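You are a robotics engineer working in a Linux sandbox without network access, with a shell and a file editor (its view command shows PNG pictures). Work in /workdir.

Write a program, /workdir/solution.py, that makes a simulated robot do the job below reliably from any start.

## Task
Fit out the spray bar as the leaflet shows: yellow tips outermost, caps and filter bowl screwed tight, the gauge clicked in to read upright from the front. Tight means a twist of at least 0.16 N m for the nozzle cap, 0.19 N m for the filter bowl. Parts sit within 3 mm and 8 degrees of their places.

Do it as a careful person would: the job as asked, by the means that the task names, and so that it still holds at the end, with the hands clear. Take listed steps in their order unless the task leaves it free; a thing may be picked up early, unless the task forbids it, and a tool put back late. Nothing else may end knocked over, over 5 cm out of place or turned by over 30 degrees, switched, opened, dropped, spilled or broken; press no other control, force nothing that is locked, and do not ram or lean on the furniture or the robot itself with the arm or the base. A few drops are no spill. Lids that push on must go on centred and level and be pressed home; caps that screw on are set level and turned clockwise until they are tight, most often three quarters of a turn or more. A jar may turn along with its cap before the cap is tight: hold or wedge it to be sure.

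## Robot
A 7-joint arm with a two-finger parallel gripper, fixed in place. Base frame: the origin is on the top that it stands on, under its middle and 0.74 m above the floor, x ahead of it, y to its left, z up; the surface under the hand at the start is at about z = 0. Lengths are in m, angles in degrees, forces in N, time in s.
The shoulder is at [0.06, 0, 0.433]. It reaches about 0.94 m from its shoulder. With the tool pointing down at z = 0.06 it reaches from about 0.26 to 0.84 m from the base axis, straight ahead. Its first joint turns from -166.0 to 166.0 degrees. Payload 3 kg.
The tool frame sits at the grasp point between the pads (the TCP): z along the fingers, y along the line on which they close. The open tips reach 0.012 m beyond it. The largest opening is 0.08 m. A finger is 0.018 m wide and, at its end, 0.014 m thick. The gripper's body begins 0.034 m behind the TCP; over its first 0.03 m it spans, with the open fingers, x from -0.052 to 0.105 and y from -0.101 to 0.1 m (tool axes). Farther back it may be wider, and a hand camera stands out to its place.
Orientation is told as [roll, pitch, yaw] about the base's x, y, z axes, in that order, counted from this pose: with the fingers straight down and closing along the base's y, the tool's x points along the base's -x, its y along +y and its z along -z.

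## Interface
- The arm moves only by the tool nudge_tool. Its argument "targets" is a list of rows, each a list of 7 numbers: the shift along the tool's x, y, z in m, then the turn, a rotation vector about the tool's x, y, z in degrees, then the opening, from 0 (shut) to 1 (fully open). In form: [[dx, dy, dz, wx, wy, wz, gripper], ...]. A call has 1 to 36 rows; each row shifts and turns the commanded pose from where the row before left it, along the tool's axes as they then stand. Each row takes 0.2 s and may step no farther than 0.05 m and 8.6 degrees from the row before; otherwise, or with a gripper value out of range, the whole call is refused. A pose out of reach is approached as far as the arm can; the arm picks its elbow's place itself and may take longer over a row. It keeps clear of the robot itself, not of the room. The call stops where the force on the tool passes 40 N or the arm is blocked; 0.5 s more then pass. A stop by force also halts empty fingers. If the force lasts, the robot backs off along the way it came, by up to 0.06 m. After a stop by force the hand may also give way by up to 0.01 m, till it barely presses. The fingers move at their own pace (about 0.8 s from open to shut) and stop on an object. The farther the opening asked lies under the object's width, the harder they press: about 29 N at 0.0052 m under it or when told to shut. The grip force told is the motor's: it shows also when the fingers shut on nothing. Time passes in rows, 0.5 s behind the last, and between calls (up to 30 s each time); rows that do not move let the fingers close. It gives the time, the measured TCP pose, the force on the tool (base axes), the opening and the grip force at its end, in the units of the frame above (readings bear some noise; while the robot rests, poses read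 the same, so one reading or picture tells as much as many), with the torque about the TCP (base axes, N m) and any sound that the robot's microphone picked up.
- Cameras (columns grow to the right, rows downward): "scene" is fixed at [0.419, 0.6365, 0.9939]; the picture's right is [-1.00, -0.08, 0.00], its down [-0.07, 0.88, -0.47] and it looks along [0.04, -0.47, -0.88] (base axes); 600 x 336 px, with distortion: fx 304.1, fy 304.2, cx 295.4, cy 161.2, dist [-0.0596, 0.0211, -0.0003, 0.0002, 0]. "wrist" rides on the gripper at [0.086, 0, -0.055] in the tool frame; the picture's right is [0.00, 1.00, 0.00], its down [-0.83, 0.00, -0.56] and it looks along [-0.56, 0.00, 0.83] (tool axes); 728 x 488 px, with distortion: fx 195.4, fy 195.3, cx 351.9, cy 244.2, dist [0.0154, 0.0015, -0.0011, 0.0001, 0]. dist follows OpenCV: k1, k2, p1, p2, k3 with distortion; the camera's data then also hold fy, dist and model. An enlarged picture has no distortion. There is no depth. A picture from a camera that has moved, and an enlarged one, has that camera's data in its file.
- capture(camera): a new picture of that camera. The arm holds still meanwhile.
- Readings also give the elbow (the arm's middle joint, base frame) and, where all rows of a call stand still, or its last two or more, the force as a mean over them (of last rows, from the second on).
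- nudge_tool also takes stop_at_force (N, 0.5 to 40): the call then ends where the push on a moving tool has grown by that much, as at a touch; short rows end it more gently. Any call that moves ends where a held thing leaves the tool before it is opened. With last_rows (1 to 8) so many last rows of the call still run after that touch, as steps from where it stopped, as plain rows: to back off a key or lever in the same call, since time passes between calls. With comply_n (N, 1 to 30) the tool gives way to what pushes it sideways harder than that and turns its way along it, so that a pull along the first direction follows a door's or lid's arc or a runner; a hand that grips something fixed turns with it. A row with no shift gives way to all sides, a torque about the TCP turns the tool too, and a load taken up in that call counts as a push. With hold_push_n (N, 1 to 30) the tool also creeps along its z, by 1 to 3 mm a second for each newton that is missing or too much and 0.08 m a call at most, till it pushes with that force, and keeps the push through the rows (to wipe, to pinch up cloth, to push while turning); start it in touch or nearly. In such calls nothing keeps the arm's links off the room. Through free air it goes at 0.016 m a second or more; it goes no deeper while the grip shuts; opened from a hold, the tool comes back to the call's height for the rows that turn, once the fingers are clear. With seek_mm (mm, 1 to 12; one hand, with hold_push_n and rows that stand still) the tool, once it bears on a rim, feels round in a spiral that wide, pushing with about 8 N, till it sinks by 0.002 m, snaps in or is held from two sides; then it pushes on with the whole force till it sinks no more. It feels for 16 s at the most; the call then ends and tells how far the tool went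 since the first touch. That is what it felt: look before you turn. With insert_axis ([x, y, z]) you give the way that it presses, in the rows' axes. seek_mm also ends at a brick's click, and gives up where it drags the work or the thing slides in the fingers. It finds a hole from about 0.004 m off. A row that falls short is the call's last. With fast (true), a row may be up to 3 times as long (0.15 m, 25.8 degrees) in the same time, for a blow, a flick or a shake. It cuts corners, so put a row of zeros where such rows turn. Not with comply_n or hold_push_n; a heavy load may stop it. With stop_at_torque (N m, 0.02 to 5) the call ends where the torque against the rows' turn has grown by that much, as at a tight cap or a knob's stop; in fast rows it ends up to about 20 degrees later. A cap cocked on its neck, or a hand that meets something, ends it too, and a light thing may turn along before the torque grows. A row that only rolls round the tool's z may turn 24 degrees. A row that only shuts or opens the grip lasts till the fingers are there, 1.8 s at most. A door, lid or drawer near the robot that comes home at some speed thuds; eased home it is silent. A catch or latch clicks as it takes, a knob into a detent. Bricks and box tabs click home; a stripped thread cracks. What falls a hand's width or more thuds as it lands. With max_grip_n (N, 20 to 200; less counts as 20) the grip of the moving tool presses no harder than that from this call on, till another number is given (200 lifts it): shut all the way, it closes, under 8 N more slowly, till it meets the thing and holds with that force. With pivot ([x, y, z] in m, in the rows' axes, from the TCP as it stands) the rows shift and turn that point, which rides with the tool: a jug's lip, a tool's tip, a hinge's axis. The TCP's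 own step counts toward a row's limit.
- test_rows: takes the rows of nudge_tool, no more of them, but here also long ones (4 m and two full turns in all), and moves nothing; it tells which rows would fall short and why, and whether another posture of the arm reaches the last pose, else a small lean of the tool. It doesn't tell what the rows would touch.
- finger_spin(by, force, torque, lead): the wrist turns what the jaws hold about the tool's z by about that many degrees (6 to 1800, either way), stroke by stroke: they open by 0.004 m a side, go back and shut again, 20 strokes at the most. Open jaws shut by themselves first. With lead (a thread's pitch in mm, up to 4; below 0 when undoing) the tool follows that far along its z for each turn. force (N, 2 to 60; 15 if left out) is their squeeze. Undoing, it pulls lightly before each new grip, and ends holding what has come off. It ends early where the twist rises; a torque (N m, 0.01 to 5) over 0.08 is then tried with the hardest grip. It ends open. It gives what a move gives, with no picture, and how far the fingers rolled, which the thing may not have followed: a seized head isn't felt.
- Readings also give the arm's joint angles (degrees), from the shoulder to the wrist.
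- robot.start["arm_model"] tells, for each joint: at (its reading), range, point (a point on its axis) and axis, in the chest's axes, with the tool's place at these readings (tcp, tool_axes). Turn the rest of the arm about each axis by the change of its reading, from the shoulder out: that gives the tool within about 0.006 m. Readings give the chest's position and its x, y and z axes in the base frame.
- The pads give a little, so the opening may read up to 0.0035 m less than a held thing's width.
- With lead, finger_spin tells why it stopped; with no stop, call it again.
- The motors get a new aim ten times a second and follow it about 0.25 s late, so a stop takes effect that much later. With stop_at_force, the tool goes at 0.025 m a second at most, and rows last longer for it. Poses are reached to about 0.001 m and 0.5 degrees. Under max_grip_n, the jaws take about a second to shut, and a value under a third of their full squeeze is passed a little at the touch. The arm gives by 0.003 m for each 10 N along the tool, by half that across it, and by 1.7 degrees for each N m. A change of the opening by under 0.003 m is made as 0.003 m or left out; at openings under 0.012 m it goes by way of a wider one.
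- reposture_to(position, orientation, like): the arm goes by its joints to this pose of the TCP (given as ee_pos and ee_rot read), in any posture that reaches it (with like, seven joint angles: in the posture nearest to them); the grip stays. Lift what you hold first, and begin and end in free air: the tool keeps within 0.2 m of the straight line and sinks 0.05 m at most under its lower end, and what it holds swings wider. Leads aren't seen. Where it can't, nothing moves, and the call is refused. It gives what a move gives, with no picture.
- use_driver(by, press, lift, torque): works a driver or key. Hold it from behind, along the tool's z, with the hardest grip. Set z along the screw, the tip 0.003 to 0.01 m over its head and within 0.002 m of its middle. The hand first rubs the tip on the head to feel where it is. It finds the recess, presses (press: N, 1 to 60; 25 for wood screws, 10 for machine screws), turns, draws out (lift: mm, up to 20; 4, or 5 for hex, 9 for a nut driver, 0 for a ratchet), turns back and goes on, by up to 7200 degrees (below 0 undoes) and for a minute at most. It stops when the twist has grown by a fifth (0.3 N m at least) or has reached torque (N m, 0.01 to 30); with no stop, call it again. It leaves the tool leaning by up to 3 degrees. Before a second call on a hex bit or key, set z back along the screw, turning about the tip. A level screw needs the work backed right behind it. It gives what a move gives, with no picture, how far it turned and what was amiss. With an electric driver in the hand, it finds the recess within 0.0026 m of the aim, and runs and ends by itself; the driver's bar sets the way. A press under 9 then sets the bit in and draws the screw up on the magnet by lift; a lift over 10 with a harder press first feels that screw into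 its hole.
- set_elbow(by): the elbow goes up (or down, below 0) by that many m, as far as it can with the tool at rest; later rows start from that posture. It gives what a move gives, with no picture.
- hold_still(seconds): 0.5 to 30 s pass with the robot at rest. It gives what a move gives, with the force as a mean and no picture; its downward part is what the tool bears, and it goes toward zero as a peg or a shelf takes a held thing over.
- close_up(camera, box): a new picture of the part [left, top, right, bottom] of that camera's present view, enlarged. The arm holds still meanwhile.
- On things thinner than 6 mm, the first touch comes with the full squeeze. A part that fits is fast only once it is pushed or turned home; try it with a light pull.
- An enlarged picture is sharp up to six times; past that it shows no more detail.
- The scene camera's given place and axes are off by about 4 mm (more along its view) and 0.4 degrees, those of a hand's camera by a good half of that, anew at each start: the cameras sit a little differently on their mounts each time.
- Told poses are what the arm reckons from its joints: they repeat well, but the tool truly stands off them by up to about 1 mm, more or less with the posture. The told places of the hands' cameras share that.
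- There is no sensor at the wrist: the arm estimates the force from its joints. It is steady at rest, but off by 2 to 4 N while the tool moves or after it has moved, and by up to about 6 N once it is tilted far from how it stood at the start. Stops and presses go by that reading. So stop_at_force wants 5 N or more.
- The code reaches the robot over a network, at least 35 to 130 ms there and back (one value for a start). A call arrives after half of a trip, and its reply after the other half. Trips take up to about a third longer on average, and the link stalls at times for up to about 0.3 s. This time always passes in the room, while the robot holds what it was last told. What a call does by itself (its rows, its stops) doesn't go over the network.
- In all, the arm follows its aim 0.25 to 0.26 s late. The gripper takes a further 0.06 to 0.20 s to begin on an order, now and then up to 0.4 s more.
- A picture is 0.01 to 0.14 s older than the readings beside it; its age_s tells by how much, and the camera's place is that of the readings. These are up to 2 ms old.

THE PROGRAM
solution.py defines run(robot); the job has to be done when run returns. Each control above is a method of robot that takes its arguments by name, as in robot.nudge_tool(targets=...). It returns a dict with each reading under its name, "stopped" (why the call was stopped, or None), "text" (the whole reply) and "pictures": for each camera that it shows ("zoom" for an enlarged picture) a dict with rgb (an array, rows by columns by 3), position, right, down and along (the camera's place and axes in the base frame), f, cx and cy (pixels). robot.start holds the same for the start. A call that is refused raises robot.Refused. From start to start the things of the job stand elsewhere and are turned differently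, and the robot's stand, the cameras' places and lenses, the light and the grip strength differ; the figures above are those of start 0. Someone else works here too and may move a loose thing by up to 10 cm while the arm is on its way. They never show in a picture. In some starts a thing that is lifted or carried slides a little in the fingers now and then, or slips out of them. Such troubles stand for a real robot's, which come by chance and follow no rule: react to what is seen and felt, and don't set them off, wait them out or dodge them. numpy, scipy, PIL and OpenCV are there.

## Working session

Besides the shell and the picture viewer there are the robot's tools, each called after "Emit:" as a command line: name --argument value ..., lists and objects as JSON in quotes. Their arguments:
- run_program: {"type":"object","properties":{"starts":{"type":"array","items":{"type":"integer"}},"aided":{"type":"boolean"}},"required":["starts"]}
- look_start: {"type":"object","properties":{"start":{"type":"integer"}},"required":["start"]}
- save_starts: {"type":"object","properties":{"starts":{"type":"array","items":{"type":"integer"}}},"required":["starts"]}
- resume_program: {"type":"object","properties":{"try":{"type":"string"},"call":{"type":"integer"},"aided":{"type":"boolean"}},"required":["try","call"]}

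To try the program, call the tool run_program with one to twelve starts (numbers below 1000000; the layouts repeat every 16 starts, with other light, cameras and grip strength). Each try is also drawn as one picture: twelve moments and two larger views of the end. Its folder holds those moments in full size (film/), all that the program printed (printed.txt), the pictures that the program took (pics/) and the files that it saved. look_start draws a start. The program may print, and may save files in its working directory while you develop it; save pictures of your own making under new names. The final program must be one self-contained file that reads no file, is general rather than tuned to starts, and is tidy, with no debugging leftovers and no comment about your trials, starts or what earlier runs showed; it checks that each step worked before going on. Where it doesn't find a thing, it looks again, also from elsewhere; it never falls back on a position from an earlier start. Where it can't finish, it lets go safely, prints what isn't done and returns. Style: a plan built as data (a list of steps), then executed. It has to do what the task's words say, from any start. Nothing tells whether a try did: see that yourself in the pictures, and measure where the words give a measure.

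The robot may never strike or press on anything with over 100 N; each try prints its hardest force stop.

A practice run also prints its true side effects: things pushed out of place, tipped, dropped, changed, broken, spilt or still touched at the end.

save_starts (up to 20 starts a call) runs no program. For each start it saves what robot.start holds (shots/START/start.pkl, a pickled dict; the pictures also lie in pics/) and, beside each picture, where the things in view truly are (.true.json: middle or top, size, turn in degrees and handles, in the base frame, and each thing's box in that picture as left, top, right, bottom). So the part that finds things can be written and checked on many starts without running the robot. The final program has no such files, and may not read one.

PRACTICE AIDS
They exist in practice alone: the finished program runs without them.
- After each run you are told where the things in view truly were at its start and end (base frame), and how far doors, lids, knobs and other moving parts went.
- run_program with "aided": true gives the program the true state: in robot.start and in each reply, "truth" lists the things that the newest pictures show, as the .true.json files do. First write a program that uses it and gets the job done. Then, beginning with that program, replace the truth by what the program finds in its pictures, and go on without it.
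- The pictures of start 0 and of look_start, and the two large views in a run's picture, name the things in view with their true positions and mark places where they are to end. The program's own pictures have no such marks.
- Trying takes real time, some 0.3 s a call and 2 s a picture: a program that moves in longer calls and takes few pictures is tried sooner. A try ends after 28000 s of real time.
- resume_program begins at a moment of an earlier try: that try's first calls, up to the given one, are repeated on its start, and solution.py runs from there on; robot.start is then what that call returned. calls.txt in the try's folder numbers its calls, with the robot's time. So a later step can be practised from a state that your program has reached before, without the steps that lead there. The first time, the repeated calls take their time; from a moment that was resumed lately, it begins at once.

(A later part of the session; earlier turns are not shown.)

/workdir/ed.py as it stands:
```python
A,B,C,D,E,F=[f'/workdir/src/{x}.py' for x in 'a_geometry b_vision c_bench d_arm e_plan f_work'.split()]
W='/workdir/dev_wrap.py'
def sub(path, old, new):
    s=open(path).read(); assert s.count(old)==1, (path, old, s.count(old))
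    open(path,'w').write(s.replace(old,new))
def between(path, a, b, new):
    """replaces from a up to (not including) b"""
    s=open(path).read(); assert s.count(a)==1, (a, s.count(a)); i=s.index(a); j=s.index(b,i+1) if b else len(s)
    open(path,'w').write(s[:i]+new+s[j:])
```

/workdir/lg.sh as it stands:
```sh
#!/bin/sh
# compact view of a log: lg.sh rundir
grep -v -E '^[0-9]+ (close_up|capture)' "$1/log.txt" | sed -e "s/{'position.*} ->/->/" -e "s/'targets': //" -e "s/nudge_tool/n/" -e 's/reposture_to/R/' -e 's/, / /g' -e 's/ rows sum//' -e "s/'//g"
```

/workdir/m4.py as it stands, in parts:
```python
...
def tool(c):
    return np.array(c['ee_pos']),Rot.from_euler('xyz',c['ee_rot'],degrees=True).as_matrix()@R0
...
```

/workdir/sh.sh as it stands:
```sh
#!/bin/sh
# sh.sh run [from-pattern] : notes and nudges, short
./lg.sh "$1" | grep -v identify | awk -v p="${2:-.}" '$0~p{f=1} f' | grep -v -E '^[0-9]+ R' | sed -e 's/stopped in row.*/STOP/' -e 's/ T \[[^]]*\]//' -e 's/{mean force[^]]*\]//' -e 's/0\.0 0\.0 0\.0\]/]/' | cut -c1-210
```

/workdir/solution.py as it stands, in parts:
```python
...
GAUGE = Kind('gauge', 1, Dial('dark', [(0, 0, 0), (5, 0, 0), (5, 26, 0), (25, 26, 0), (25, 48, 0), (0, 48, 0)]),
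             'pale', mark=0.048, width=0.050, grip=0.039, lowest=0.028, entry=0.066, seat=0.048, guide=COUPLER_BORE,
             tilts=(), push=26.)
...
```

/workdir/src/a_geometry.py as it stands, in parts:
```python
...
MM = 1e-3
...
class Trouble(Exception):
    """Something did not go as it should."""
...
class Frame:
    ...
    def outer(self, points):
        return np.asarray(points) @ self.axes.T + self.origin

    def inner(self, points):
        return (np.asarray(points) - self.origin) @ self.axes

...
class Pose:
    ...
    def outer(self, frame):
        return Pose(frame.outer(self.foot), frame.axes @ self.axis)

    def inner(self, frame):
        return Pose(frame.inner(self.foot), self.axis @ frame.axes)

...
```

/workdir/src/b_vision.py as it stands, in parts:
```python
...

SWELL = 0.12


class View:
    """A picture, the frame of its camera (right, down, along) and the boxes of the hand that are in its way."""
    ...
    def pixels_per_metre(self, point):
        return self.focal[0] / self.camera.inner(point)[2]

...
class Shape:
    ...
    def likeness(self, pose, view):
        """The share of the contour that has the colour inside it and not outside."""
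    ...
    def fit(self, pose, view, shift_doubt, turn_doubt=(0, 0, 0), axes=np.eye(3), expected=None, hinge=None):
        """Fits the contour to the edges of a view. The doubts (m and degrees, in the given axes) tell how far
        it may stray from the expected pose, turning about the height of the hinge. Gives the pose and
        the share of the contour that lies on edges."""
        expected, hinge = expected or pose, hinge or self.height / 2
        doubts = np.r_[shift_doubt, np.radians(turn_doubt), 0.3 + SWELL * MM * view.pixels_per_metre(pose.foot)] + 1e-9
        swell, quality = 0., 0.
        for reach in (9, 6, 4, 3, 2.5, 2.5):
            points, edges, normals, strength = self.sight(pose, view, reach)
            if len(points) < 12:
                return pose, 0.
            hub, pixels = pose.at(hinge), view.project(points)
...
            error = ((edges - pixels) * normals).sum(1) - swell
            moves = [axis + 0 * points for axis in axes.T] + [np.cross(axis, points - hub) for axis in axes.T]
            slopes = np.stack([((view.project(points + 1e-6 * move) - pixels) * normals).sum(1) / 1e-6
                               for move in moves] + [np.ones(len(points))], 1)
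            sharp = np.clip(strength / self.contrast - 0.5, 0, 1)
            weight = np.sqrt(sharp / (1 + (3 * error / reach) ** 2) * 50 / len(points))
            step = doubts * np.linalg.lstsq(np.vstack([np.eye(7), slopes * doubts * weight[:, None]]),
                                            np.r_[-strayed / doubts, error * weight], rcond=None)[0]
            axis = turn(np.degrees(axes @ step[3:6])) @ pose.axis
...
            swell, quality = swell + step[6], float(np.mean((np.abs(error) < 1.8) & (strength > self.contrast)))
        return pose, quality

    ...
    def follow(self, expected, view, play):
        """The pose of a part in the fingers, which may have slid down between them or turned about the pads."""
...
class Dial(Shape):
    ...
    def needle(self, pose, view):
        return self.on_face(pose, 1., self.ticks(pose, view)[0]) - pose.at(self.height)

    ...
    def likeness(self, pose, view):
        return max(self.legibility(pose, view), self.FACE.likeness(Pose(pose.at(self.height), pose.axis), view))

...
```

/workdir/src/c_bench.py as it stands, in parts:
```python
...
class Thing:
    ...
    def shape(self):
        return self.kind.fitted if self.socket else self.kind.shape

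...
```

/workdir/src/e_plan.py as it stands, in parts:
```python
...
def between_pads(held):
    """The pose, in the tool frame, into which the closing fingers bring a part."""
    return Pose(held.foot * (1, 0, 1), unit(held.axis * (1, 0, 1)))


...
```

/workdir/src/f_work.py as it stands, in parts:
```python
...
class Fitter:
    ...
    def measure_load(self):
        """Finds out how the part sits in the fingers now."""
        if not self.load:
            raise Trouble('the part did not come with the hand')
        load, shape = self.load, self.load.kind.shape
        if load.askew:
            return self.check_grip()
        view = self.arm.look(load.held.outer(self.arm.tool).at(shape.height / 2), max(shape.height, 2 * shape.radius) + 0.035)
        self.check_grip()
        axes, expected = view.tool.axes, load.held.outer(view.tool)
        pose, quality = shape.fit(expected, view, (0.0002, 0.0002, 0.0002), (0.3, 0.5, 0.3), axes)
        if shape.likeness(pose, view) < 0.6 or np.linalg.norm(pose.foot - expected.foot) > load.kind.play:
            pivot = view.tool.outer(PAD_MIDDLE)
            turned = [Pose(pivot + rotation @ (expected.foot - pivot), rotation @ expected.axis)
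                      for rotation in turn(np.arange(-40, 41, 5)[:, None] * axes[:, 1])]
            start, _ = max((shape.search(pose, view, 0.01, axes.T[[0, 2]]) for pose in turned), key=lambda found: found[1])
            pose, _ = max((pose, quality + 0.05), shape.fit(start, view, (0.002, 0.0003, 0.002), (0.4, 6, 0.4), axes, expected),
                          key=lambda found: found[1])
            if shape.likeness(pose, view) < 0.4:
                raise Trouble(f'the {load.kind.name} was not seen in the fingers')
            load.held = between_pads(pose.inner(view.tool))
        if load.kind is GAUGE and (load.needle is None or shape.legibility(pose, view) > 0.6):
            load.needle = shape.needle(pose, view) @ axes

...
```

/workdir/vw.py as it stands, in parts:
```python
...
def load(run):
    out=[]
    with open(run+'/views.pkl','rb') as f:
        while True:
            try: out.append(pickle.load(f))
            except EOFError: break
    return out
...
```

```bash
cd /workdir && python - <<'EOF'
from ed import *
sub(B,"0.3 + SWELL * MM * view.pixels_per_metre(pose.foot)]","0.4]")
sub(B,"SWELL = 0.12\n\n\n","")
between(F,"        axes, expected = view.tool.axes, load.held.outer(view.tool)","        if load.kind is GAUGE and","""        pose = shape.follow(load.held.outer(view.tool), view, load.kind.play)
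        if shape.likeness(pose, view) < 0.35:
            raise Trouble(f'the {load.kind.name} was not seen in the fingers')
        load.held = between_pads(pose.inner(view.tool))
""")
sub(F,"load, shape = self.load, self.load.kind.shape\n","load, shape = self.load, self.load.kind.held\n")
sub(F,"shape.needle(pose, view) @ axes","shape.needle(pose, view) @ view.tool.axes")
EOF
grep -l "tilt 180" runs/0*/log.txt; ./sh.sh runs/030_start6 'fit .cap port 3' | grep '#' | sed -n '1,62p' | cut -c1-190; grep -n "identify cap" runs/030_start6/log.txt
```

```text
runs/030_start6/log.txt
  # > fit (cap port 3)
  # > search (cap)
  # choose (cap port 3) -> (capP[168.2 -138.1 1.4] Way(at [169.3 -139.4 21.3] h310 l-30 hov[25.0 -29.0 71.0] c1.44 q[-50.0 19.0 -1.0 164.0 -1.0 27.0 -0.0])) 
  # > take (capP[168.2 -138.1 1.4] Way(at [169.3 -139.4 21.3] h310 l-30 hov[25.0 -29.0 71.0] c1.44 q[-50.0 19.0 -1.0 164.0 -1.0 27.0 -0.0]))
  # notice 0 0 0 0 2 1 1 1
  # locate SdarkP[168.2 -138.1 1.4]->(P[166.5 -137.3 0.4] 1) TRUE cap d[0.5 1.3 -0.4] tilt 0 yaw -112.0
  # measure_load like 0.88 d[0.1 -0.3 -0.2] P[-8.7 -0.0 18.7]ax[0.497 -0.0 -0.868] lean -29.8 tilt 0.0 TRUE cap d[0.2 0.2 -0.5] tilt 0 yaw -112.0
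  # way_to_socket (port 3) -> None 
  # > set_down ()
  # > lower (Way(at [220.9 -281.5 20.5] h300 l-30 hov[0.0 0.0 72.0] c0.00 q[-60.0 25.0 -0.0 146.0 -0.0 39.0 -0.0]) [0.22 -0.28 0.0])
  # measure_load like 0.88 d[0.4 -0.3 -0.1] P[-8.7 -0.0 18.7]ax[0.497 -0.0 -0.868] lean -29.8 tilt 0.1 TRUE cap d[1.0 0.2 -0.9] tilt 0 yaw -122.0
  # notice 0 0 0 0 2 1 1 1
  # > search (cap)
  # choose (cap port 3) -> (capP[219.1 -280.4 0.7] Way(at [219.1 -280.4 21.1] h300 l-0 hov[0.0 0.0 71.0] c0.16 q[-60.0 23.0 -0.0 164.0 0.0 -7.0 -0.0])) 2.1s
  # > take (capP[219.1 -280.4 0.7] Way(at [219.1 -280.4 21.1] h300 l-0 hov[0.0 0.0 71.0] c0.16 q[-60.0 23.0 -0.0 164.0 0.0 -7.0 -0.0]))
  # notice 0 0 0 0 2 1 1 1
  # locate SdarkP[219.1 -280.4 0.7]->(P[219.0 -279.3 1.4] 0.985) TRUE cap d[1.0 -0.7 -1.4] tilt 0 yaw -122.0
  # locate SdarkP[219.0 -279.3 1.4]->(P[219.2 -279.6 0.5] 0.964) TRUE cap d[0.8 -0.4 -0.5] tilt 0 yaw -122.0
  # measure_load like 1.00 d[0.8 -0.7 0.1] P[-0.4 -0.0 20.1]ax[0.003 -0.0 -1.0] lean -0.2 tilt 0.1 TRUE cap d[0.4 -0.0 -1.1] tilt 0 yaw -122.0
  # way_to_socket (port 3) -> Way(at [376.8 -49.1 85.6] h350 l-0 hov[0.0 0.0 58.0] c0.56 q[32.0 13.0 -27.0 164.0 50.0 8.0 -35.0]) 
  # > put (port 3 Way(at [376.8 -49.1 85.6] h350 l-0 hov[0.0 0.0 58.0] c0.56 q[32.0 13.0 -27.0 164.0 50.0 8.0 -35.0]))
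  # measure_load like 1.00 d[0.3 0.1 0.3] P[-0.4 -0.0 20.1]ax[0.003 -0.0 -1.0] lean -0.2 tilt 0.1 TRUE cap d[0.7 0.4 -0.9] tilt 0 yaw -72.0
  # locate SredP[377.1 -49.2 50.0]->(P[376.8 -47.7 50.3] 0.838) TRUE strainer d[-0.8 -0.3 1.7] tilt 0 yaw -67.0
  # seat (F[376.4 -47.7 85.6] h350.0) -> True 
  # > screw (cap)
  # locate SdarkP[376.8 -47.7 65.5]->(P[375.8 -47.0 66.2]ax[0.005 -0.022 1.0] 0.729) TRUE cap d[1.1 0.3 -1.2] tilt 0 yaw -174.0
  # > fit (cap port 4)
  # > search (cap)
  # choose (cap port 4) -> (capP[100.8 -198.9 27.9]ax[0.0 0.0 -1.0] Way(at [101.3 -201.5 15.8] h280 l-50 hov[0.0 0.0 68.0] c1.06 q[-80.0 29.0 1.0 151.0 0.0 50.0 0.0])) 
  # > take (capP[100.8 -198.9 27.9]ax[0.0 0.0 -1.0] Way(at [101.3 -201.5 15.8] h280 l-50 hov[0.0 0.0 68.0] c1.06 q[-80.0 29.0 1.0 151.0 0.0 50.0 0.0]))
  # notice 0 0 0 0 1 1 1 1
  # locate SdarkP[100.8 -198.9 27.9]ax[0.0 0.0 -1.0]->(P[98.4 -198.0 26.8]ax[0.0 0.0 -1.0] 1) TRUE cap d[1.6 1.0 1.2] tilt 0 yaw -157.0
  # locate SdarkP[98.4 -198.0 26.8]ax[0.0 0.0 -1.0]->(P[98.8 -197.5 27.9]ax[0.0 0.0 -1.0] 0.525) TRUE cap d[1.2 0.5 0.1] tilt 0 yaw -157.0
  # measure_load like 0.68 d[-0.2 -0.2 -0.1] P[11.3 0.0 -5.6]ax[-0.765 0.0 0.644] lean 130.1 tilt 180.0 TRUE cap d[0.6 0.2 0.4] tilt 0 yaw -157.0
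  # way_to_socket (port 4) -> None 
  # > set_down ()
  # > lower (Way(at [140.2 -301.2 21.9] h100 l30 hov[0.0 0.0 72.0] c0.37 q[-79.0 24.0 3.0 148.0 1.0 38.0 -178.0]) [0.14 -0.3 0.0])
  # measure_load like 0.75 d[-0.7 0.1 -0.4] P[11.3 0.0 -5.6]ax[-0.765 0.0 0.644] lean 130.1 tilt 99.9 TRUE cap d[0.9 -0.2 -0.4] tilt 80 yaw 12.0
  # notice 0 0 0 0 1 1 1 1
  # > search (cap)
  # choose (cap port 4) -> (capP[148.6 -286.0 18.4]ax[0.177 -0.984 -0.01] Way(at [152.1 -305.6 20.5] h280 l-48 hov[0.0 0.0 63.0] c0.03 q[-76.0 35.0 1.0 132.0 4.0 60.0 2.0])) 
  # > take (capP[148.6 -286.0 18.4]ax[0.177 -0.984 -0.01] Way(at [152.1 -305.6 20.5] h280 l-48 hov[0.0 0.0 63.0] c0.03 q[-76.0 35.0 1.0 132.0 4.0 60.0 2.0]))
  # notice 0 0 0 0 1 1 1 1
  # locate SdarkP[148.6 -286.0 18.4]ax[0.177 -0.984 -0.01]->(P[147.7 -287.8 16.5]ax[0.179 -0.984 0.003] 0.99) TRUE cap d[1.8 0.6 0.4] tilt 90 yaw 10.0
  # locate SdarkP[147.7 -287.8 16.5]ax[0.179 -0.984 0.003]->(P[147.4 -287.7 16.8]ax[0.179 -0.984 0.003] 0.853) TRUE cap d[2.1 0.5 0.2] tilt 90 yaw 10.0
  # measure_load like 0.99 d[-0.0 -0.9 -0.2] P[12.1 -0.0 16.8]ax[-0.667 0.0 -0.745] lean 41.8 tilt 89.8 TRUE cap d[0.6 -0.2 0.3] tilt 90 yaw 10.0
  # way_to_socket (port 4) -> None 
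  # > set_down ()
  # > lower (Way(at [160.3 -300.8 23.8] h110 l31 hov[0.0 0.0 72.0] c0.36 q[-70.0 25.0 -1.0 146.0 -0.0 40.0 -181.0]) [0.16 -0.3 0.0])
  # measure_load like 0.93 d[-0.4 -0.2 -0.1] P[12.1 -0.0 16.8]ax[-0.667 0.0 -0.745] lean 41.8 tilt 10.9 TRUE cap d[1.0 -0.9 -0.8] tilt 11 yaw 175.0
  # notice 0 0 0 0 1 1 1 1
  # > search (cap)
  # choose (cap port 4) -> (capP[163.5 -308.2 0.7] Way(at [163.5 -308.2 21.1] h290 l-0 hov[0.0 0.0 71.0] c0.13 q[-72.0 23.0 -0.0 164.0 0.0 -7.0 -1.0])) 1.5s
  # > take (capP[163.5 -308.2 0.7] Way(at [163.5 -308.2 21.1] h290 l-0 hov[0.0 0.0 71.0] c0.13 q[-72.0 23.0 -0.0 164.0 0.0 -7.0 -1.0]))
  # notice 0 0 0 0 1 1 1 1
  # locate SdarkP[163.5 -308.2 0.7]->(P[163.2 -308.6 1.4] 1) TRUE cap d[0.8 -0.4 -1.4] tilt 0 yaw 173.0
  # locate SdarkP[163.2 -308.6 1.4]->(P[163.5 -308.6 0.7] 0.985) TRUE cap d[0.5 -0.4 -0.7] tilt 0 yaw 173.0
  # measure_load like 1.00 d[0.4 -0.8 -0.1] P[-0.3 0.0 20.3]ax[0.002 0.0 -1.0] lean -0.1 tilt 0.1 TRUE cap d[0.3 -0.3 -0.7] tilt 0 yaw 173.0
  # way_to_socket (port 4) -> Way(at [330.7 -94.9 85.8] h350 l-0 hov[0.0 0.0 58.0] c1.21 q[-52.0 9.0 18.0 169.0 -55.0 4.0 30.0]) 
  # > put (port 4 Way(at [330.7 -94.9 85.8] h350 l-0 hov[0.0 0.0 58.0] c1.21 q[-52.0 9.0 18.0 169.0 -55.0 4.0 30.0]))
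  # measure_load like 1.00 d[0.2 -0.0 0.1] P[-0.3 0.0 20.3]ax[0.002 0.0 -1.0] lean -0.1 tilt 0.2 TRUE cap d[0.9 1.1 -1.2] tilt 0 yaw -127.0
  # locate SredP[331.0 -95.0 50.0]->(P[330.6 -94.6 50.1] 0.878) TRUE strainer d[-0.6 0.6 1.9] tilt 0 yaw -146.0
32:  # identify cap(P[370.5, 547.6, 17.0]ax[-0.854, -0.52, -0.004] 0.356)
58:  # identify cap(P[307.3, -231.3, 1.2] 0.995)
60:  # identify cap(P[251.0, -321.5, 1.1] 1)
62:  # identify cap(P[210.9, 398.8, 16.4]ax[0.732, 0.681, 0.029] 0.228)
64:  # identify cap(P[168.2, -138.1, 1.4] 0.962)
66:  # identify cap(P[100.8, -198.9, 27.9]ax[0.0, 0.0, -1.0] 0.85)
679:  # identify cap(P[219.1, -280.4, 0.7] 0.915)
761:  # identify cap(P[148.6, -286.0, 18.4]ax[0.177, -0.984, -0.01] 0.92)
798:  # identify cap(P[163.5, -308.2, 0.7] 0.979)
```

```bash
cd /workdir && wc -l src/*.py && cat build.sh && cat src/a_geometry.py
```

```text
  186 src/a_geometry.py
  370 src/b_vision.py
  333 src/c_bench.py
  178 src/d_arm.py
  265 src/e_plan.py
  445 src/f_work.py
 1777 total
#!/bin/sh
# build.sh            -> dev build (logs);  build.sh extra.py -> dev build with an extra file;  build.sh final -> clean build
cd /workdir
if [ "$1" = final ]; then cat src/*.py > solution.py; else cat src/*.py dev_common.py dev_wrap.py "$@" > solution.py; fi
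python -m py_compile solution.py
"""Fits out the pretreat spray bar: finds the parts with the wrist camera and puts them on in the leaflet's order."""
from contextlib import contextmanager, suppress
from dataclasses import dataclass, replace

import cv2
import numpy as np
from scipy import ndimage
from scipy.sparse.csgraph import dijkstra
from scipy.spatial.transform import Rotation

MM = 1e-3
UP = np.array([0., 0., 1.])
TOOL_DOWN = np.diag([-1., 1., -1.])


class Trouble(Exception):
    """Something did not go as it should."""


# ---------------------------------------------------------------- geometry

def unit(vector):
    return vector / np.maximum(np.linalg.norm(vector, axis=-1, keepdims=True), 1e-12)


def turn(rotation_vector):
    """The matrix of a rotation vector given in degrees."""
    return Rotation.from_rotvec(rotation_vector, degrees=True).as_matrix()


def angle_between(a, b):
    return np.degrees(np.arccos(np.clip(unit(a) @ unit(b), -1, 1)))


def bearing(vector):
    return np.degrees(np.arctan2(vector[..., 1], vector[..., 0]))


def level(heading):
    """The level unit vector of a heading."""
    return np.array([np.cos(np.radians(heading)), np.sin(np.radians(heading)), 0.])


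def tool_axes(heading, lean=0.):
    """Tool axes with the camera facing the heading and the fingers leaning that way from straight down."""
    return turn(UP * heading) @ turn([0, -lean, 0]) @ TOOL_DOWN


def lattice(*ranges):
    """All combinations of the ranges, one to a row."""
    return np.stack(np.meshgrid(*ranges, indexing='ij'), -1).reshape(-1, len(ranges))


@dataclass
class Frame:
    """An origin and three axes (columns)."""
    origin: np.ndarray
    axes: np.ndarray

    @staticmethod
    def on_bench(x, y, heading):
        return Frame(np.array([x, y, 0.]), turn(UP * heading))

    def outer(self, points):
        return np.asarray(points) @ self.axes.T + self.origin

    def inner(self, points):
        return (np.asarray(points) - self.origin) @ self.axes

    def __matmul__(self, other):
        return Frame(self.outer(other.origin), self.axes @ other.axes)

    def inverse(self):
        return Frame(-self.origin @ self.axes, self.axes.T)

    def shifted(self, by):
        return Frame(self.origin + by, self.axes)


BASE = Frame(np.zeros(3), np.eye(3))


@dataclass
class Pose:
    """Where a round part is: the middle of its foot, and its axis from the foot to the head."""
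    foot: np.ndarray
    axis: np.ndarray

    def at(self, height):
        return self.foot + self.axis * height

    def outer(self, frame):
        return Pose(frame.outer(self.foot), frame.axes @ self.axis)

    def inner(self, frame):
        return Pose(frame.inner(self.foot), self.axis @ frame.axes)

    @property
    def is_lying(self):
        return abs(self.axis[2]) < 0.9


class Box:
    def __init__(self, frame, low, high):
        self.frame, self.low, self.high = frame, np.minimum(low, high), np.maximum(low, high)

    def distance(self, points):
        beyond = np.abs(self.frame.inner(points) - (self.low + self.high) / 2) - (self.high - self.low) / 2
        return np.linalg.norm(np.maximum(beyond, 0), axis=-1) + np.minimum(beyond.max(-1), 0)

    def hides(self, eye, points, margin=0.):
        """Which of the points lie behind the box, seen from the eye."""
        start = self.frame.inner(eye)
        way = self.frame.inner(points) - start + 1e-12
        a, b = (self.low - margin - start) / way, (self.high + margin - start) / way
        near, far = np.minimum(a, b).max(-1), np.maximum(a, b).min(-1)
        return (near < far) & (near < 1) & (far > 0)

    def grown(self, by):
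        return Box(self.frame, self.low - by, self.high + by)

    def skin(self, pitch):
        """Points all over the surface."""
        points = lattice(*(np.linspace(a, b, int(np.ceil((b - a) / pitch)) + 1) for a, b in zip(self.low, self.high)))
        return self.frame.outer(points[(np.isclose(points, self.low) | np.isclose(points, self.high)).any(1)])


class Cylinder:
    def __init__(self, pose, radius, height):
        self.pose, self.radius, self.height = pose, radius, height

    def distance(self, points):
        offset = points - self.pose.at(self.height / 2)
        along = offset @ self.pose.axis
        out = np.sqrt(np.maximum((offset * offset).sum(-1) - along ** 2, 0)) - self.radius
        over = np.abs(along) - self.height / 2
        return np.hypot(np.maximum(out, 0), np.maximum(over, 0)) + np.minimum(np.maximum(out, over), 0)

    def hides(self, eye, points, margin=0.):
        return self.distance(np.linspace(eye, points, 60)).min(0) < margin

    def skin(self, pitch):
        """Points all over the mantle."""
        across = unit(np.cross(self.pose.axis, [0.48, 0.64, 0.6]))
        angle, height = lattice(np.linspace(0, 2 * np.pi, 16, endpoint=False),
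                                np.linspace(0, self.height, int(self.height / pitch) + 2)).T[..., None]
        return self.pose.at(height) + self.radius * (across * np.cos(angle) + np.cross(self.pose.axis, across) * np.sin(angle))


def clearance(points, obstacles):
    """The distance from each point to the nearest obstacle."""
    nearest = np.ones(points.shape[:-1])
    for obstacle in obstacles:
        nearest = np.minimum(nearest, obstacle.distance(points))
    return nearest


# ---------------------------------------------------------------- the robot's own shape

PAD_MIDDLE, PAD_HALF = np.array([0., 0., 0.0034]), np.array([0.009, 0.04, 0.0086])
STAND = Box(BASE, (-0.22, -0.132, 0.062), (0.145, 0.222, 0.102))
ROBOT_BODY = [
    STAND,
    Box(BASE, (-0.10, -0.10, 0.10), (0.07, 0.10, 0.25)),
    Cylinder(Pose(np.array([0.06, 0., 0.10]), UP), 0.074, 0.40),
    Cylinder(Pose(np.array([0.06, 0., 0.10]), UP), 0.094, 0.13),  # the berth that the arm gives its own base
    Cylinder(Pose(np.array([-0.17, 0.17, 0.10]), UP), 0.05, 1.2),
]
HAND_BODY = [
    Box(BASE, (-0.021, -0.101, -0.055), (0.021, 0.101, -0.034)),
    Box(BASE, (-0.027, -0.103, -0.075), (0.027, 0.103, -0.055)),
    Box(BASE, (-0.032, -0.104, -0.106), (0.032, 0.104, -0.075)),
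    Box(BASE, (-0.052, -0.016, -0.086), (-0.025, 0.016, -0.045)),
    Box(BASE, (0.03, -0.006, -0.098), (0.08, 0.006, -0.066)),
    Box(Frame(np.array([0.086, 0., -0.055]), turn([0, -34, 0])), (-0.015, -0.015, -0.028), (0.015, 0.015, 0.)),
]


def finger_boxes(gap):
    """The two fingers in the tool frame: pad, shank and root."""
    return [Box(BASE, (-half, side * (gap / 2 + inside), top), (half, side * (gap / 2 + outside), bottom))
            for side in (-1, 1)
            for half, inside, outside, top, bottom in ((0.009, 0., 0.0145, -0.006, 0.012),
                                                       (0.010, 0.009, 0.022, -0.018, -0.006),
                                                       (0.011, 0.013, 0.027, -0.034, -0.018))]
```

```bash
cd /workdir && cat src/b_vision.py
```

```text
# ---------------------------------------------------------------- pictures

# Mixes of log red, green and blue that make a colour stand out against the bench.
CHANNELS = {
    'red': (1., -1., 0.),
    'yellow': (0.7, 0.3, -1.),
    'blue': (-0.7, -0.3, 1.),
    'green': (-0.8, 1., -0.2),
    'dark': (-1 / 3, -1 / 3, -1 / 3),
    'light': (1 / 3, 1 / 3, 1 / 3),
    'pale': (1.2, -1.8, 1.2),
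}


class View:
    """A picture, the frame of its camera (right, down, along) and the boxes of the hand that are in its way."""

    def __init__(self, picture, camera, blockers=()):
        self.camera, self.blockers, self.channels = camera, list(blockers), {}
        self.focal = np.array([picture['f'], picture.get('fy', picture['f'])])
        self.centre = np.array([picture['cx'], picture['cy']])
        self.dist = np.array(picture.get('dist', np.zeros(5)), float)
        self.size = np.array(picture['rgb'].shape[1::-1])
        self.log = np.log(cv2.GaussianBlur(picture['rgb'].astype(np.float32), (0, 0), 0.7) + 8)

    def project(self, points):
        local = self.camera.inner(points)
        depth = np.maximum(local[..., 2], 1e-3)
        x, y = np.clip(local[..., 0] / depth, -5, 5), np.clip(local[..., 1] / depth, -5, 5)
        k1, k2, p1, p2, k3 = self.dist
        r2 = x * x + y * y
        gain = 1 + r2 * (k1 + r2 * (k2 + r2 * k3))
        bent = [x * gain + 2 * p1 * x * y + p2 * (r2 + 2 * x * x), y * gain + 2 * p2 * x * y + p1 * (r2 + 2 * y * y)]
        return np.stack(bent, -1) * self.focal + self.centre

    def shows(self, points, margin=0.001):
        pixels = self.project(points)
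        shown = ((pixels > 3) & (pixels < self.size - 4)).all(-1) & (self.camera.inner(points)[..., 2] > 0.01)
        for box in self.blockers:
            shown &= ~box.hides(self.camera.origin, points, margin)
        return shown

    def pixels_per_metre(self, point):
        return self.focal[0] / self.camera.inner(point)[2]

    def channel(self, name):
        if name not in self.channels:
            self.channels[name] = self.log @ np.float32(CHANNELS[name])
        return self.channels[name]

    def point_at(self, pixel, height):
        """The point of that height which a pixel shows."""
        lens = np.array([[self.focal[0], 0, self.centre[0]], [0, self.focal[1], self.centre[1]], [0, 0, 1]])
        way = self.camera.axes @ np.r_[cv2.undistortPoints(np.array([[pixel]], float), lens, self.dist).ravel(), 1]
        return self.camera.origin + way * (height - self.camera.origin[2]) / min(way[2], -0.05)

    def cover(self, solids, above=-0.005):
        """The pixels that the solids cover, as far as they stand above a height."""
        mask = np.zeros(self.size[::-1], np.uint8)
        for solid in solids:
            points = solid.skin(0.02)
            points = points[(self.camera.inner(points)[:, 2] > 0.015) & (points[:, 2] > above)]
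            if len(points) > 2:
                cv2.fillConvexPoly(mask, cv2.convexHull(np.round(self.project(points)).astype(np.int32)), 1)
        return mask > 0


def sample(image, pixels):
    return ndimage.map_coordinates(image, [pixels[..., 1], pixels[..., 0]], order=1, mode='nearest')


def find_edges(view, image, points, tangents, outward, reach):
    """For points of a contour: the steepest outward fall of the image nearby, as pixels, normals and strengths."""
    pixels = view.project(points)
    normals = unit(view.project(points + 1e-5 * tangents) - pixels)[:, ::-1] * (1, -1)
    normals *= np.sign(((view.project(points + 1e-5 * outward) - pixels) * normals).sum(1))[:, None]
    steps = np.arange(-reach - 1.5, reach + 1.6, 0.5)
    profile = sample(image, pixels[:, None] + steps[:, None] * normals[:, None])
    fall = profile[:, :-4] + profile[:, 1:-3] - profile[:, 3:-1] - profile[:, 4:]
    steps = steps[2:-2]
    best = (fall * (1 - 0.3 * (steps / reach) ** 2))[:, 1:-1].argmax(1) + 1
    before, peak, after = (fall[np.arange(len(best)), best + k] for k in (-1, 0, 1))
    offset = steps[best] + 0.5 * np.clip(0.5 * (before - after) / np.minimum(before - 2 * peak + after, -1e-6), -1, 1)
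    return pixels + offset[:, None] * normals, normals, peak / 2


def solve(residuals, count):
    """One Gauss-Newton step from zero."""
    now = residuals(np.zeros(count))
    slopes = np.stack([(residuals(step) - now) / 1e-3 for step in np.eye(count) * 1e-3], 1)
    return -np.linalg.lstsq(slopes, now, rcond=None)[0]


class Shape:
    """A solid of revolution. Its outline is a list of (radius, height, coloured) in mm, where coloured
    tells whether the stretch that ends there stands out in the channel. Where the flanks mirror
    their surroundings, the rims alone make the contour."""

    def __init__(self, channel, outline, contrast=0.12, flanks=True):
        table = np.array(outline, float)
        self.channel, self.contrast, self.flanks = channel, contrast, flanks
        self.r, self.z, self.coloured = table[:, 0] * MM, table[:, 1] * MM, table[1:, 2] > 0
        self.radius, self.height = self.r.max(), self.z.max()

    def lowest_point(self, pose):
        return pose.foot[2] + (self.z * pose.axis[2] - self.r * np.hypot(*pose.axis[:2])).min()

    def looks_coloured(self, eye, points):
        """Whether the rays from the eye through the points first meet a coloured stretch (all in own axes)."""
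        way = points - eye
        nearest, coloured = np.full(len(points), np.inf), np.zeros(len(points), bool)
        with np.errstate(all='ignore'):
            for r0, z0, r1, z1, flag in zip(self.r, self.z, self.r[1:], self.z[1:], self.coloured):
                if z0 == z1:
                    t = (z0 - eye[2]) / way[:, 2]
                    r = np.linalg.norm(eye[:2] + t[:, None] * way[:, :2], axis=1)
                    hits = [(t, (r - r0) * (r - r1) <= 0)]
                else:
                    slope = (r1 - r0) / (z1 - z0)
                    start, gain = r0 + slope * (eye[2] - z0), slope * way[:, 2]
                    a = (way[:, :2] ** 2).sum(1) - gain ** 2
                    b = way[:, :2] @ eye[:2] - start * gain
                    root = np.sqrt(b * b - a * (eye[:2] @ eye[:2] - start ** 2))
                    hits = [(t, (eye[2] + t * way[:, 2] - z0) * (eye[2] + t * way[:, 2] - z1) <= 0)
                            for t in ((-b - root) / a, (-b + root) / a)]
                for t, valid in hits:
                    first = valid & (t > 0) & (t < nearest)
                    nearest[first], coloured[first] = t[first], flag
        return coloured

    def contour(self, pose, view):
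        """The visible border of the coloured area: points, tangents and outward directions."""
        across = unit(np.cross(pose.axis, view.camera.origin - pose.foot + 1e-7))
        frame = Frame(pose.foot, np.stack([np.cross(across, pose.axis), across, pose.axis], 1))
        eye = frame.inner(view.camera.origin)
        pitch = (self.radius + self.height) / 50
        points, tangents = [], []
        for r, z in zip(self.r, self.z):
            angles = np.linspace(0, 2 * np.pi, int(2 * np.pi * r / pitch), endpoint=False)
            points.append(np.stack([r * np.cos(angles), r * np.sin(angles), z + 0 * angles], 1))
            tangents.append(np.stack([-np.sin(angles), np.cos(angles), 0 * angles], 1))
        for r0, z0, r1, z1 in zip(self.r, self.z, self.r[1:], self.z[1:]):
            cosine = 2 if z0 == z1 else (r0 + (r1 - r0) / (z1 - z0) * (eye[2] - z0)) / max(eye[0], 1e-9)
            if self.flanks and abs(cosine) < 1:
                shares = np.arange(0.5, abs(z1 - z0) / pitch)[:, None] * pitch / abs(z1 - z0)
                for side in (-1, 1):
                    radial = np.array([cosine, side * np.sqrt(1 - cosine ** 2), 0])
                    a, b = radial * r0 + UP * z0, radial * r1 + UP * z1
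                    points.append(a + (b - a) * shares)
                    tangents.append(unit(b - a) + 0 * shares)
        points, tangents = np.vstack(points), np.vstack(tangents)
        aside = unit(np.cross(tangents, points - eye))
        left, right = (self.looks_coloured(eye, points + side * 3e-5 * aside) for side in (-1, 1))
        keep = (left != right) & view.shows(frame.outer(points))
        outward = np.where(left[:, None], aside, -aside)
        return frame.outer(points[keep]), tangents[keep] @ frame.axes.T, outward[keep] @ frame.axes.T

    def search(self, pose, view, span, plane=np.eye(3)[:2]):
        """The best of a grid of shifts of the pose in a plane, and how well its contour lies on edges."""
        points, _, outward = (array[::2] for array in self.contour(pose, view))
        if len(points) < 8:
            return pose, 0.
        image, score = view.channel(self.channel), 0.
        while span > 0.0003:
            pitch = span / 6
            shifts = lattice(*[np.arange(-6, 7) * pitch] * 2) @ plane
            aside = outward * max(0.8 * pitch, 1.2 / view.pixels_per_metre(pose.foot))
            inside, outside = (sample(image, view.project(points + shifts[:, None] + side * aside)) for side in (-1, 1))
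            scores = np.clip((inside - outside) / (3 * self.contrast), -1, 1).mean(1)
            score, shift = scores.max(), shifts[scores.argmax()]
            pose, points, span = Pose(pose.foot + shift, pose.axis), points + shift, span / 4
        return pose, score

    def likeness(self, pose, view):
        """The share of the contour that has the colour inside it and not outside."""
        points, _, outward = self.contour(pose, view)
        if len(points) < 12:
            return 0.
        image, aside = view.channel(self.channel), outward * max(0.8 * MM, 1.5 / view.pixels_per_metre(pose.foot))
        inside, outside = (sample(image, view.project(points + side * aside)) for side in (-1, 1))
        return float(np.mean(inside - outside > 1.5 * self.contrast))

    def sight(self, pose, view, reach):
        """Points of the contour, each with the pixel where its edge shows, the edge's normal and its strength."""
        points, tangents, outward = self.contour(pose, view)
        return points, *find_edges(view, view.channel(self.channel), points, tangents, outward, reach)

    def fit(self, pose, view, shift_doubt, turn_doubt=(0, 0, 0), axes=np.eye(3), expected=None, hinge=None):
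        """Fits the contour to the edges of a view. The doubts (m and degrees, in the given axes) tell how far
        it may stray from the expected pose, turning about the height of the hinge. Gives the pose and
        the share of the contour that lies on edges."""
        expected, hinge = expected or pose, hinge or self.height / 2
        doubts = np.r_[shift_doubt, np.radians(turn_doubt), 0.4] + 1e-9
        swell, quality = 0., 0.
        for reach in (9, 6, 4, 3, 2.5, 2.5):
            points, edges, normals, strength = self.sight(pose, view, reach)
            if len(points) < 12:
                return pose, 0.
            hub, pixels = pose.at(hinge), view.project(points)
            strayed = np.r_[(hub - expected.at(hinge)) @ axes, np.cross(expected.axis, pose.axis) @ axes, swell]
            error = ((edges - pixels) * normals).sum(1) - swell
            moves = [axis + 0 * points for axis in axes.T] + [np.cross(axis, points - hub) for axis in axes.T]
            slopes = np.stack([((view.project(points + 1e-6 * move) - pixels) * normals).sum(1) / 1e-6
                               for move in moves] + [np.ones(len(points))], 1)
            sharp = np.clip(strength / self.contrast - 0.5, 0, 1)
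            weight = np.sqrt(sharp / (1 + (3 * error / reach) ** 2) * 50 / len(points))
            step = doubts * np.linalg.lstsq(np.vstack([np.eye(7), slopes * doubts * weight[:, None]]),
                                            np.r_[-strayed / doubts, error * weight], rcond=None)[0]
            axis = turn(np.degrees(axes @ step[3:6])) @ pose.axis
            pose = Pose(hub + axes @ step[:3] - axis * hinge, axis)
            swell, quality = swell + step[6], float(np.mean((np.abs(error) < 1.8) & (strength > self.contrast)))
        return pose, quality

    def locate(self, pose, view, span, turn_doubt=(0, 0, 0), height_doubt=0.0015):
        """The pose within a span of the given one that fits a view, and the likeness there."""
        pose, _ = self.fit(self.search(pose, view, span)[0], view, (0.003, 0.003, height_doubt), turn_doubt)
        return pose, self.likeness(pose, view)

    def follow(self, expected, view, play):
        """The pose of a part in the fingers, which may have slid down between them or turned about the pads."""
        pads, axes = view.tool.outer(PAD_MIDDLE), tool_axes(bearing(view.tool.axes[:, 1]) - 90)
        hinge = (pads - expected.foot) @ expected.axis
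        pose, quality = self.fit(expected, view, (0.0002, 0.0004, 0.0002), (0.3, 0.5, 0.3), axes)
        if self.likeness(pose, view) > 0.6 and np.linalg.norm((pose.foot - expected.foot) @ axes[:, ::2]) < play:
            return expected
        plane, doubts = axes.T[::2] * [[0.25], [1]], (0.0006, 0.0004, 0.003)
        starts = [self.search(Pose(pads + rotation @ (expected.foot - pads), rotation @ expected.axis), view, 0.01, plane)
                  for rotation in turn(np.arange(-40, 41, 5)[:, None] * axes[:, 1])]
        slid = self.fit(starts[len(starts) // 2][0], view, doubts, (0.3, 0.3, 0.3), axes, expected, hinge)
        turned = self.fit(max(starts, key=lambda start: start[1])[0], view, doubts, (0.3, 6, 0.3), axes, expected, hinge)
        return (pose, slid[0], turned[0])[np.argmax([quality - 0.05, slid[1], turned[1] - 0.15])]


def disc(radius):
    return Shape('dark', [(0, 0, 0), (radius, 0, 1)])


class Dial(Shape):
    """The gauge. Its case is a mirror, so it is known by its white face with the hub, the needle and the ticks."""
    FACE, HUB = Shape('light', [(0, 0, 0), (23.5, 0, 1)], 0.1), disc(2.25)
    TICK_ANGLES, TICK_RADII = -13. * np.arange(21), np.where(np.arange(21) % 5, 20., 19.35) * MM

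    def on_face(self, pose, radii, angles):
        across = unit(np.cross(pose.axis, [0.48, 0.64, 0.6]))
        angles = np.radians(angles)[..., None]
        directions = across * np.cos(angles) + np.cross(pose.axis, across) * np.sin(angles)
        return pose.at(self.height) + np.asarray(radii)[..., None] * directions

    def ticks(self, pose, view):
        """The angle of the scale's zero, and where each tick shows and how clearly."""
        spokes = self.on_face(pose, np.linspace(0.006, 0.015, 12), np.arange(360.)[:, None])
        zero = ndimage.gaussian_filter1d(sample(view.channel('red'), view.project(spokes)).mean(1), 3, mode='wrap').argmax()
        radii, sides = np.arange(17, 23.1, 0.15)[:, None] * MM, np.linspace(-6, 6, 33)
        dark = sample(view.channel('dark'), view.project(self.on_face(pose, radii, zero + self.TICK_ANGLES[:, None, None] + sides)))
        dark -= np.median(dark, 2, keepdims=True)
        strength = dark.max((1, 2))
        weight = np.maximum(dark - 0.4 * strength[:, None, None], 1e-9)
        radius, side = ((weight * value).sum((1, 2)) / weight.sum((1, 2)) for value in (radii, sides))
        points = self.on_face(pose, radius, zero + self.TICK_ANGLES + side)
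        return zero + np.median(side), points, strength * ((weight > 1e-6).mean((1, 2)) < 0.2)

    def needle(self, pose, view):
        return self.on_face(pose, 1., self.ticks(pose, view)[0]) - pose.at(self.height)

    def sight(self, pose, view, reach):
        zero, found, strength = self.ticks(pose, view)
        points = self.on_face(pose, self.TICK_RADII, zero + self.TICK_ANGLES)
        shown = np.repeat(np.flatnonzero(view.shows(points)), 4)
        normals = np.resize([[1., 0.], [0., 1.], [-1., 0.], [0., -1.]], (len(shown), 2))
        return points[shown], view.project(found[shown]), normals, strength[shown]

    def legibility(self, pose, view):
        """The share of the ticks that show where they should."""
        points, pixels, _, strength = self.sight(pose, view, 0)
        near = np.linalg.norm(view.project(points) - pixels, axis=1) < 0.8 * MM * view.pixels_per_metre(pose.foot)
        return float(np.mean(near & (strength > self.contrast))) if len(points) > 24 else 0.

    def likeness(self, pose, view):
        return max(self.legibility(pose, view), self.FACE.likeness(Pose(pose.at(self.height), pose.axis), view))

    def search(self, pose, view, span, plane=np.eye(3)[:2]):
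        face, score = self.FACE.search(Pose(pose.at(self.height), pose.axis), view, span, plane)
        hub, _ = self.HUB.search(face, view, 0.004, plane)
        by_face, by_hub = (Pose(top.at(-self.height), pose.axis) for top in (face, hub))
        legibility = self.legibility(by_hub, view)
        return by_hub if legibility > 0.3 else by_face, (score + legibility) / 2

    def fit(self, pose, view, *doubts):
        fitted, quality = super().fit(pose, view, *doubts)
        return fitted if quality > 0.4 else pose, quality


def pad_edges():
    """Edges of the black pads of the open hand, in the tool frame: points, tangents and outward directions."""
    shares = np.linspace(0, 1, 14)[:, None]
    rows = []
    for side in (-1, 1):
        for a, b, outward in (((-9, 41, -5.35), (-9, 46, -5.35), (0, 0, -1)),
                              ((9, 42.5, 9.4), (9, 47.5, 9.4), (0, 0, 1)),
                              ((9, 49.3, -4), (9, 49.3, 7), (0, 1, 0))):
            a, b, outward = (np.array(vector) * (1, side, 1) for vector in (a, b, outward))
            rows.append(np.stack([(a + (b - a) * shares) * MM, unit(b - a) + 0 * shares, outward + 0 * shares]))
    return np.concatenate(rows, 1)


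def fit_mount(pictures, told):
    """The camera's true frame in the tool frame, from pictures of the open fingers, and the share of edges found."""
    points, tangents, outward = pad_edges()
    views = [View(picture, told) for picture in pictures]
    images = [view.channel('dark') for view in views]
    doubts = np.array([2 * MM] * 3 + [0.15] * 3)

    def place(change):
        for view in views:
            view.camera = Frame(told.origin + change[:3] * doubts[:3], turn(change[3:] * doubts[3:]) @ told.axes)

    def contrast(change):
        place(change)
        return sum(np.clip(sample(image, view.project(points - outward * 0.6 * MM))
                           - sample(image, view.project(points + outward * 0.6 * MM)), -0.5, 0.5).sum()
                   for view, image in zip(views, images))

    shifts = lattice(np.arange(-3.6, 3.7, 0.4), np.arange(-3.6, 3.7, 0.4), np.arange(-7, 7.1, 1)) @ told.axes.T
    change = max((np.r_[shift, 0, 0, 0] for shift in shifts), key=contrast)
    for reach in (6, 4, 3, 2.5, 2.5):
        place(change)
        found = [find_edges(view, image, points, tangents, outward, reach) for view, image in zip(views, images)]

        def errors(step):
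            place(change + step)
            return np.concatenate([((view.project(points) - edges) * normals).sum(1)
                                   for view, (edges, normals, _) in zip(views, found)])

        sharp = np.concatenate([strength for _, _, strength in found]) > 0.15
        weight = sharp * np.sqrt(1 / (1 + (4 * errors(0) / reach) ** 2) / len(views))
        change = change + solve(lambda step: np.r_[errors(step) * weight, change + step], 6)
    quality = np.mean(sharp & (np.abs(errors(0)) < 1))
    return views[0].camera, quality


def tint_of(view):
    """Red against green and green against blue, which shadows leave alone."""
    return view.log[..., :2] - view.log[..., 1:]


def bench_tint(views):
    """The tint of the bench's green top: the commonest one among the greenish pixels."""
    tints = np.vstack([tint_of(view)[::4, ::4].reshape(-1, 2) for view in views])
    greenness = tints[:, 1] - tints[:, 0]
    return np.median(tints[greenness > np.percentile(greenness, 90) - 0.1], 0)


def sort_pixels(view, bench):
    """Masks of the colours that matter, given the bench's tint."""
    tint, light = tint_of(view) - np.float32(bench), view.channel('light')
    masks = {'bench': np.linalg.norm(tint, axis=-1) < 0.14}
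    for name, direction, strength in (('red', -9, 0.65), ('yellow', 63, 0.45), ('green', 147, 0.33), ('blue', -125, 0.45),
                                      ('neutral', -45, 0.13)):
        along, across = tint @ level(direction)[:2], tint @ level(direction + 90)[:2]
        masks[name] = (along > strength) & (np.abs(across) < 0.5 * along + 0.05)
    small = [cv2.resize(np.float32(image), None, fx=0.125, fy=0.125, interpolation=cv2.INTER_AREA)
             for image in (masks['bench'] * light, masks['bench'])]
    lit, share = (cv2.GaussianBlur(image, (0, 0), 3) + 1e-3 * image.mean() + 1e-9 for image in small)
    light = light - cv2.resize(lit / share, light.shape[::-1])
    masks['black'] = (light < -0.45) & (np.linalg.norm(tint, axis=-1) < 0.45) & ((light < -0.9) | ~masks['bench'])
    masks['pale'] = masks['neutral'] & ~masks['red'] & (light > -0.1)
    masks['grey'] = masks['neutral'] & (light < 0)
    masks['other'] = ~masks['bench']
    return masks
```

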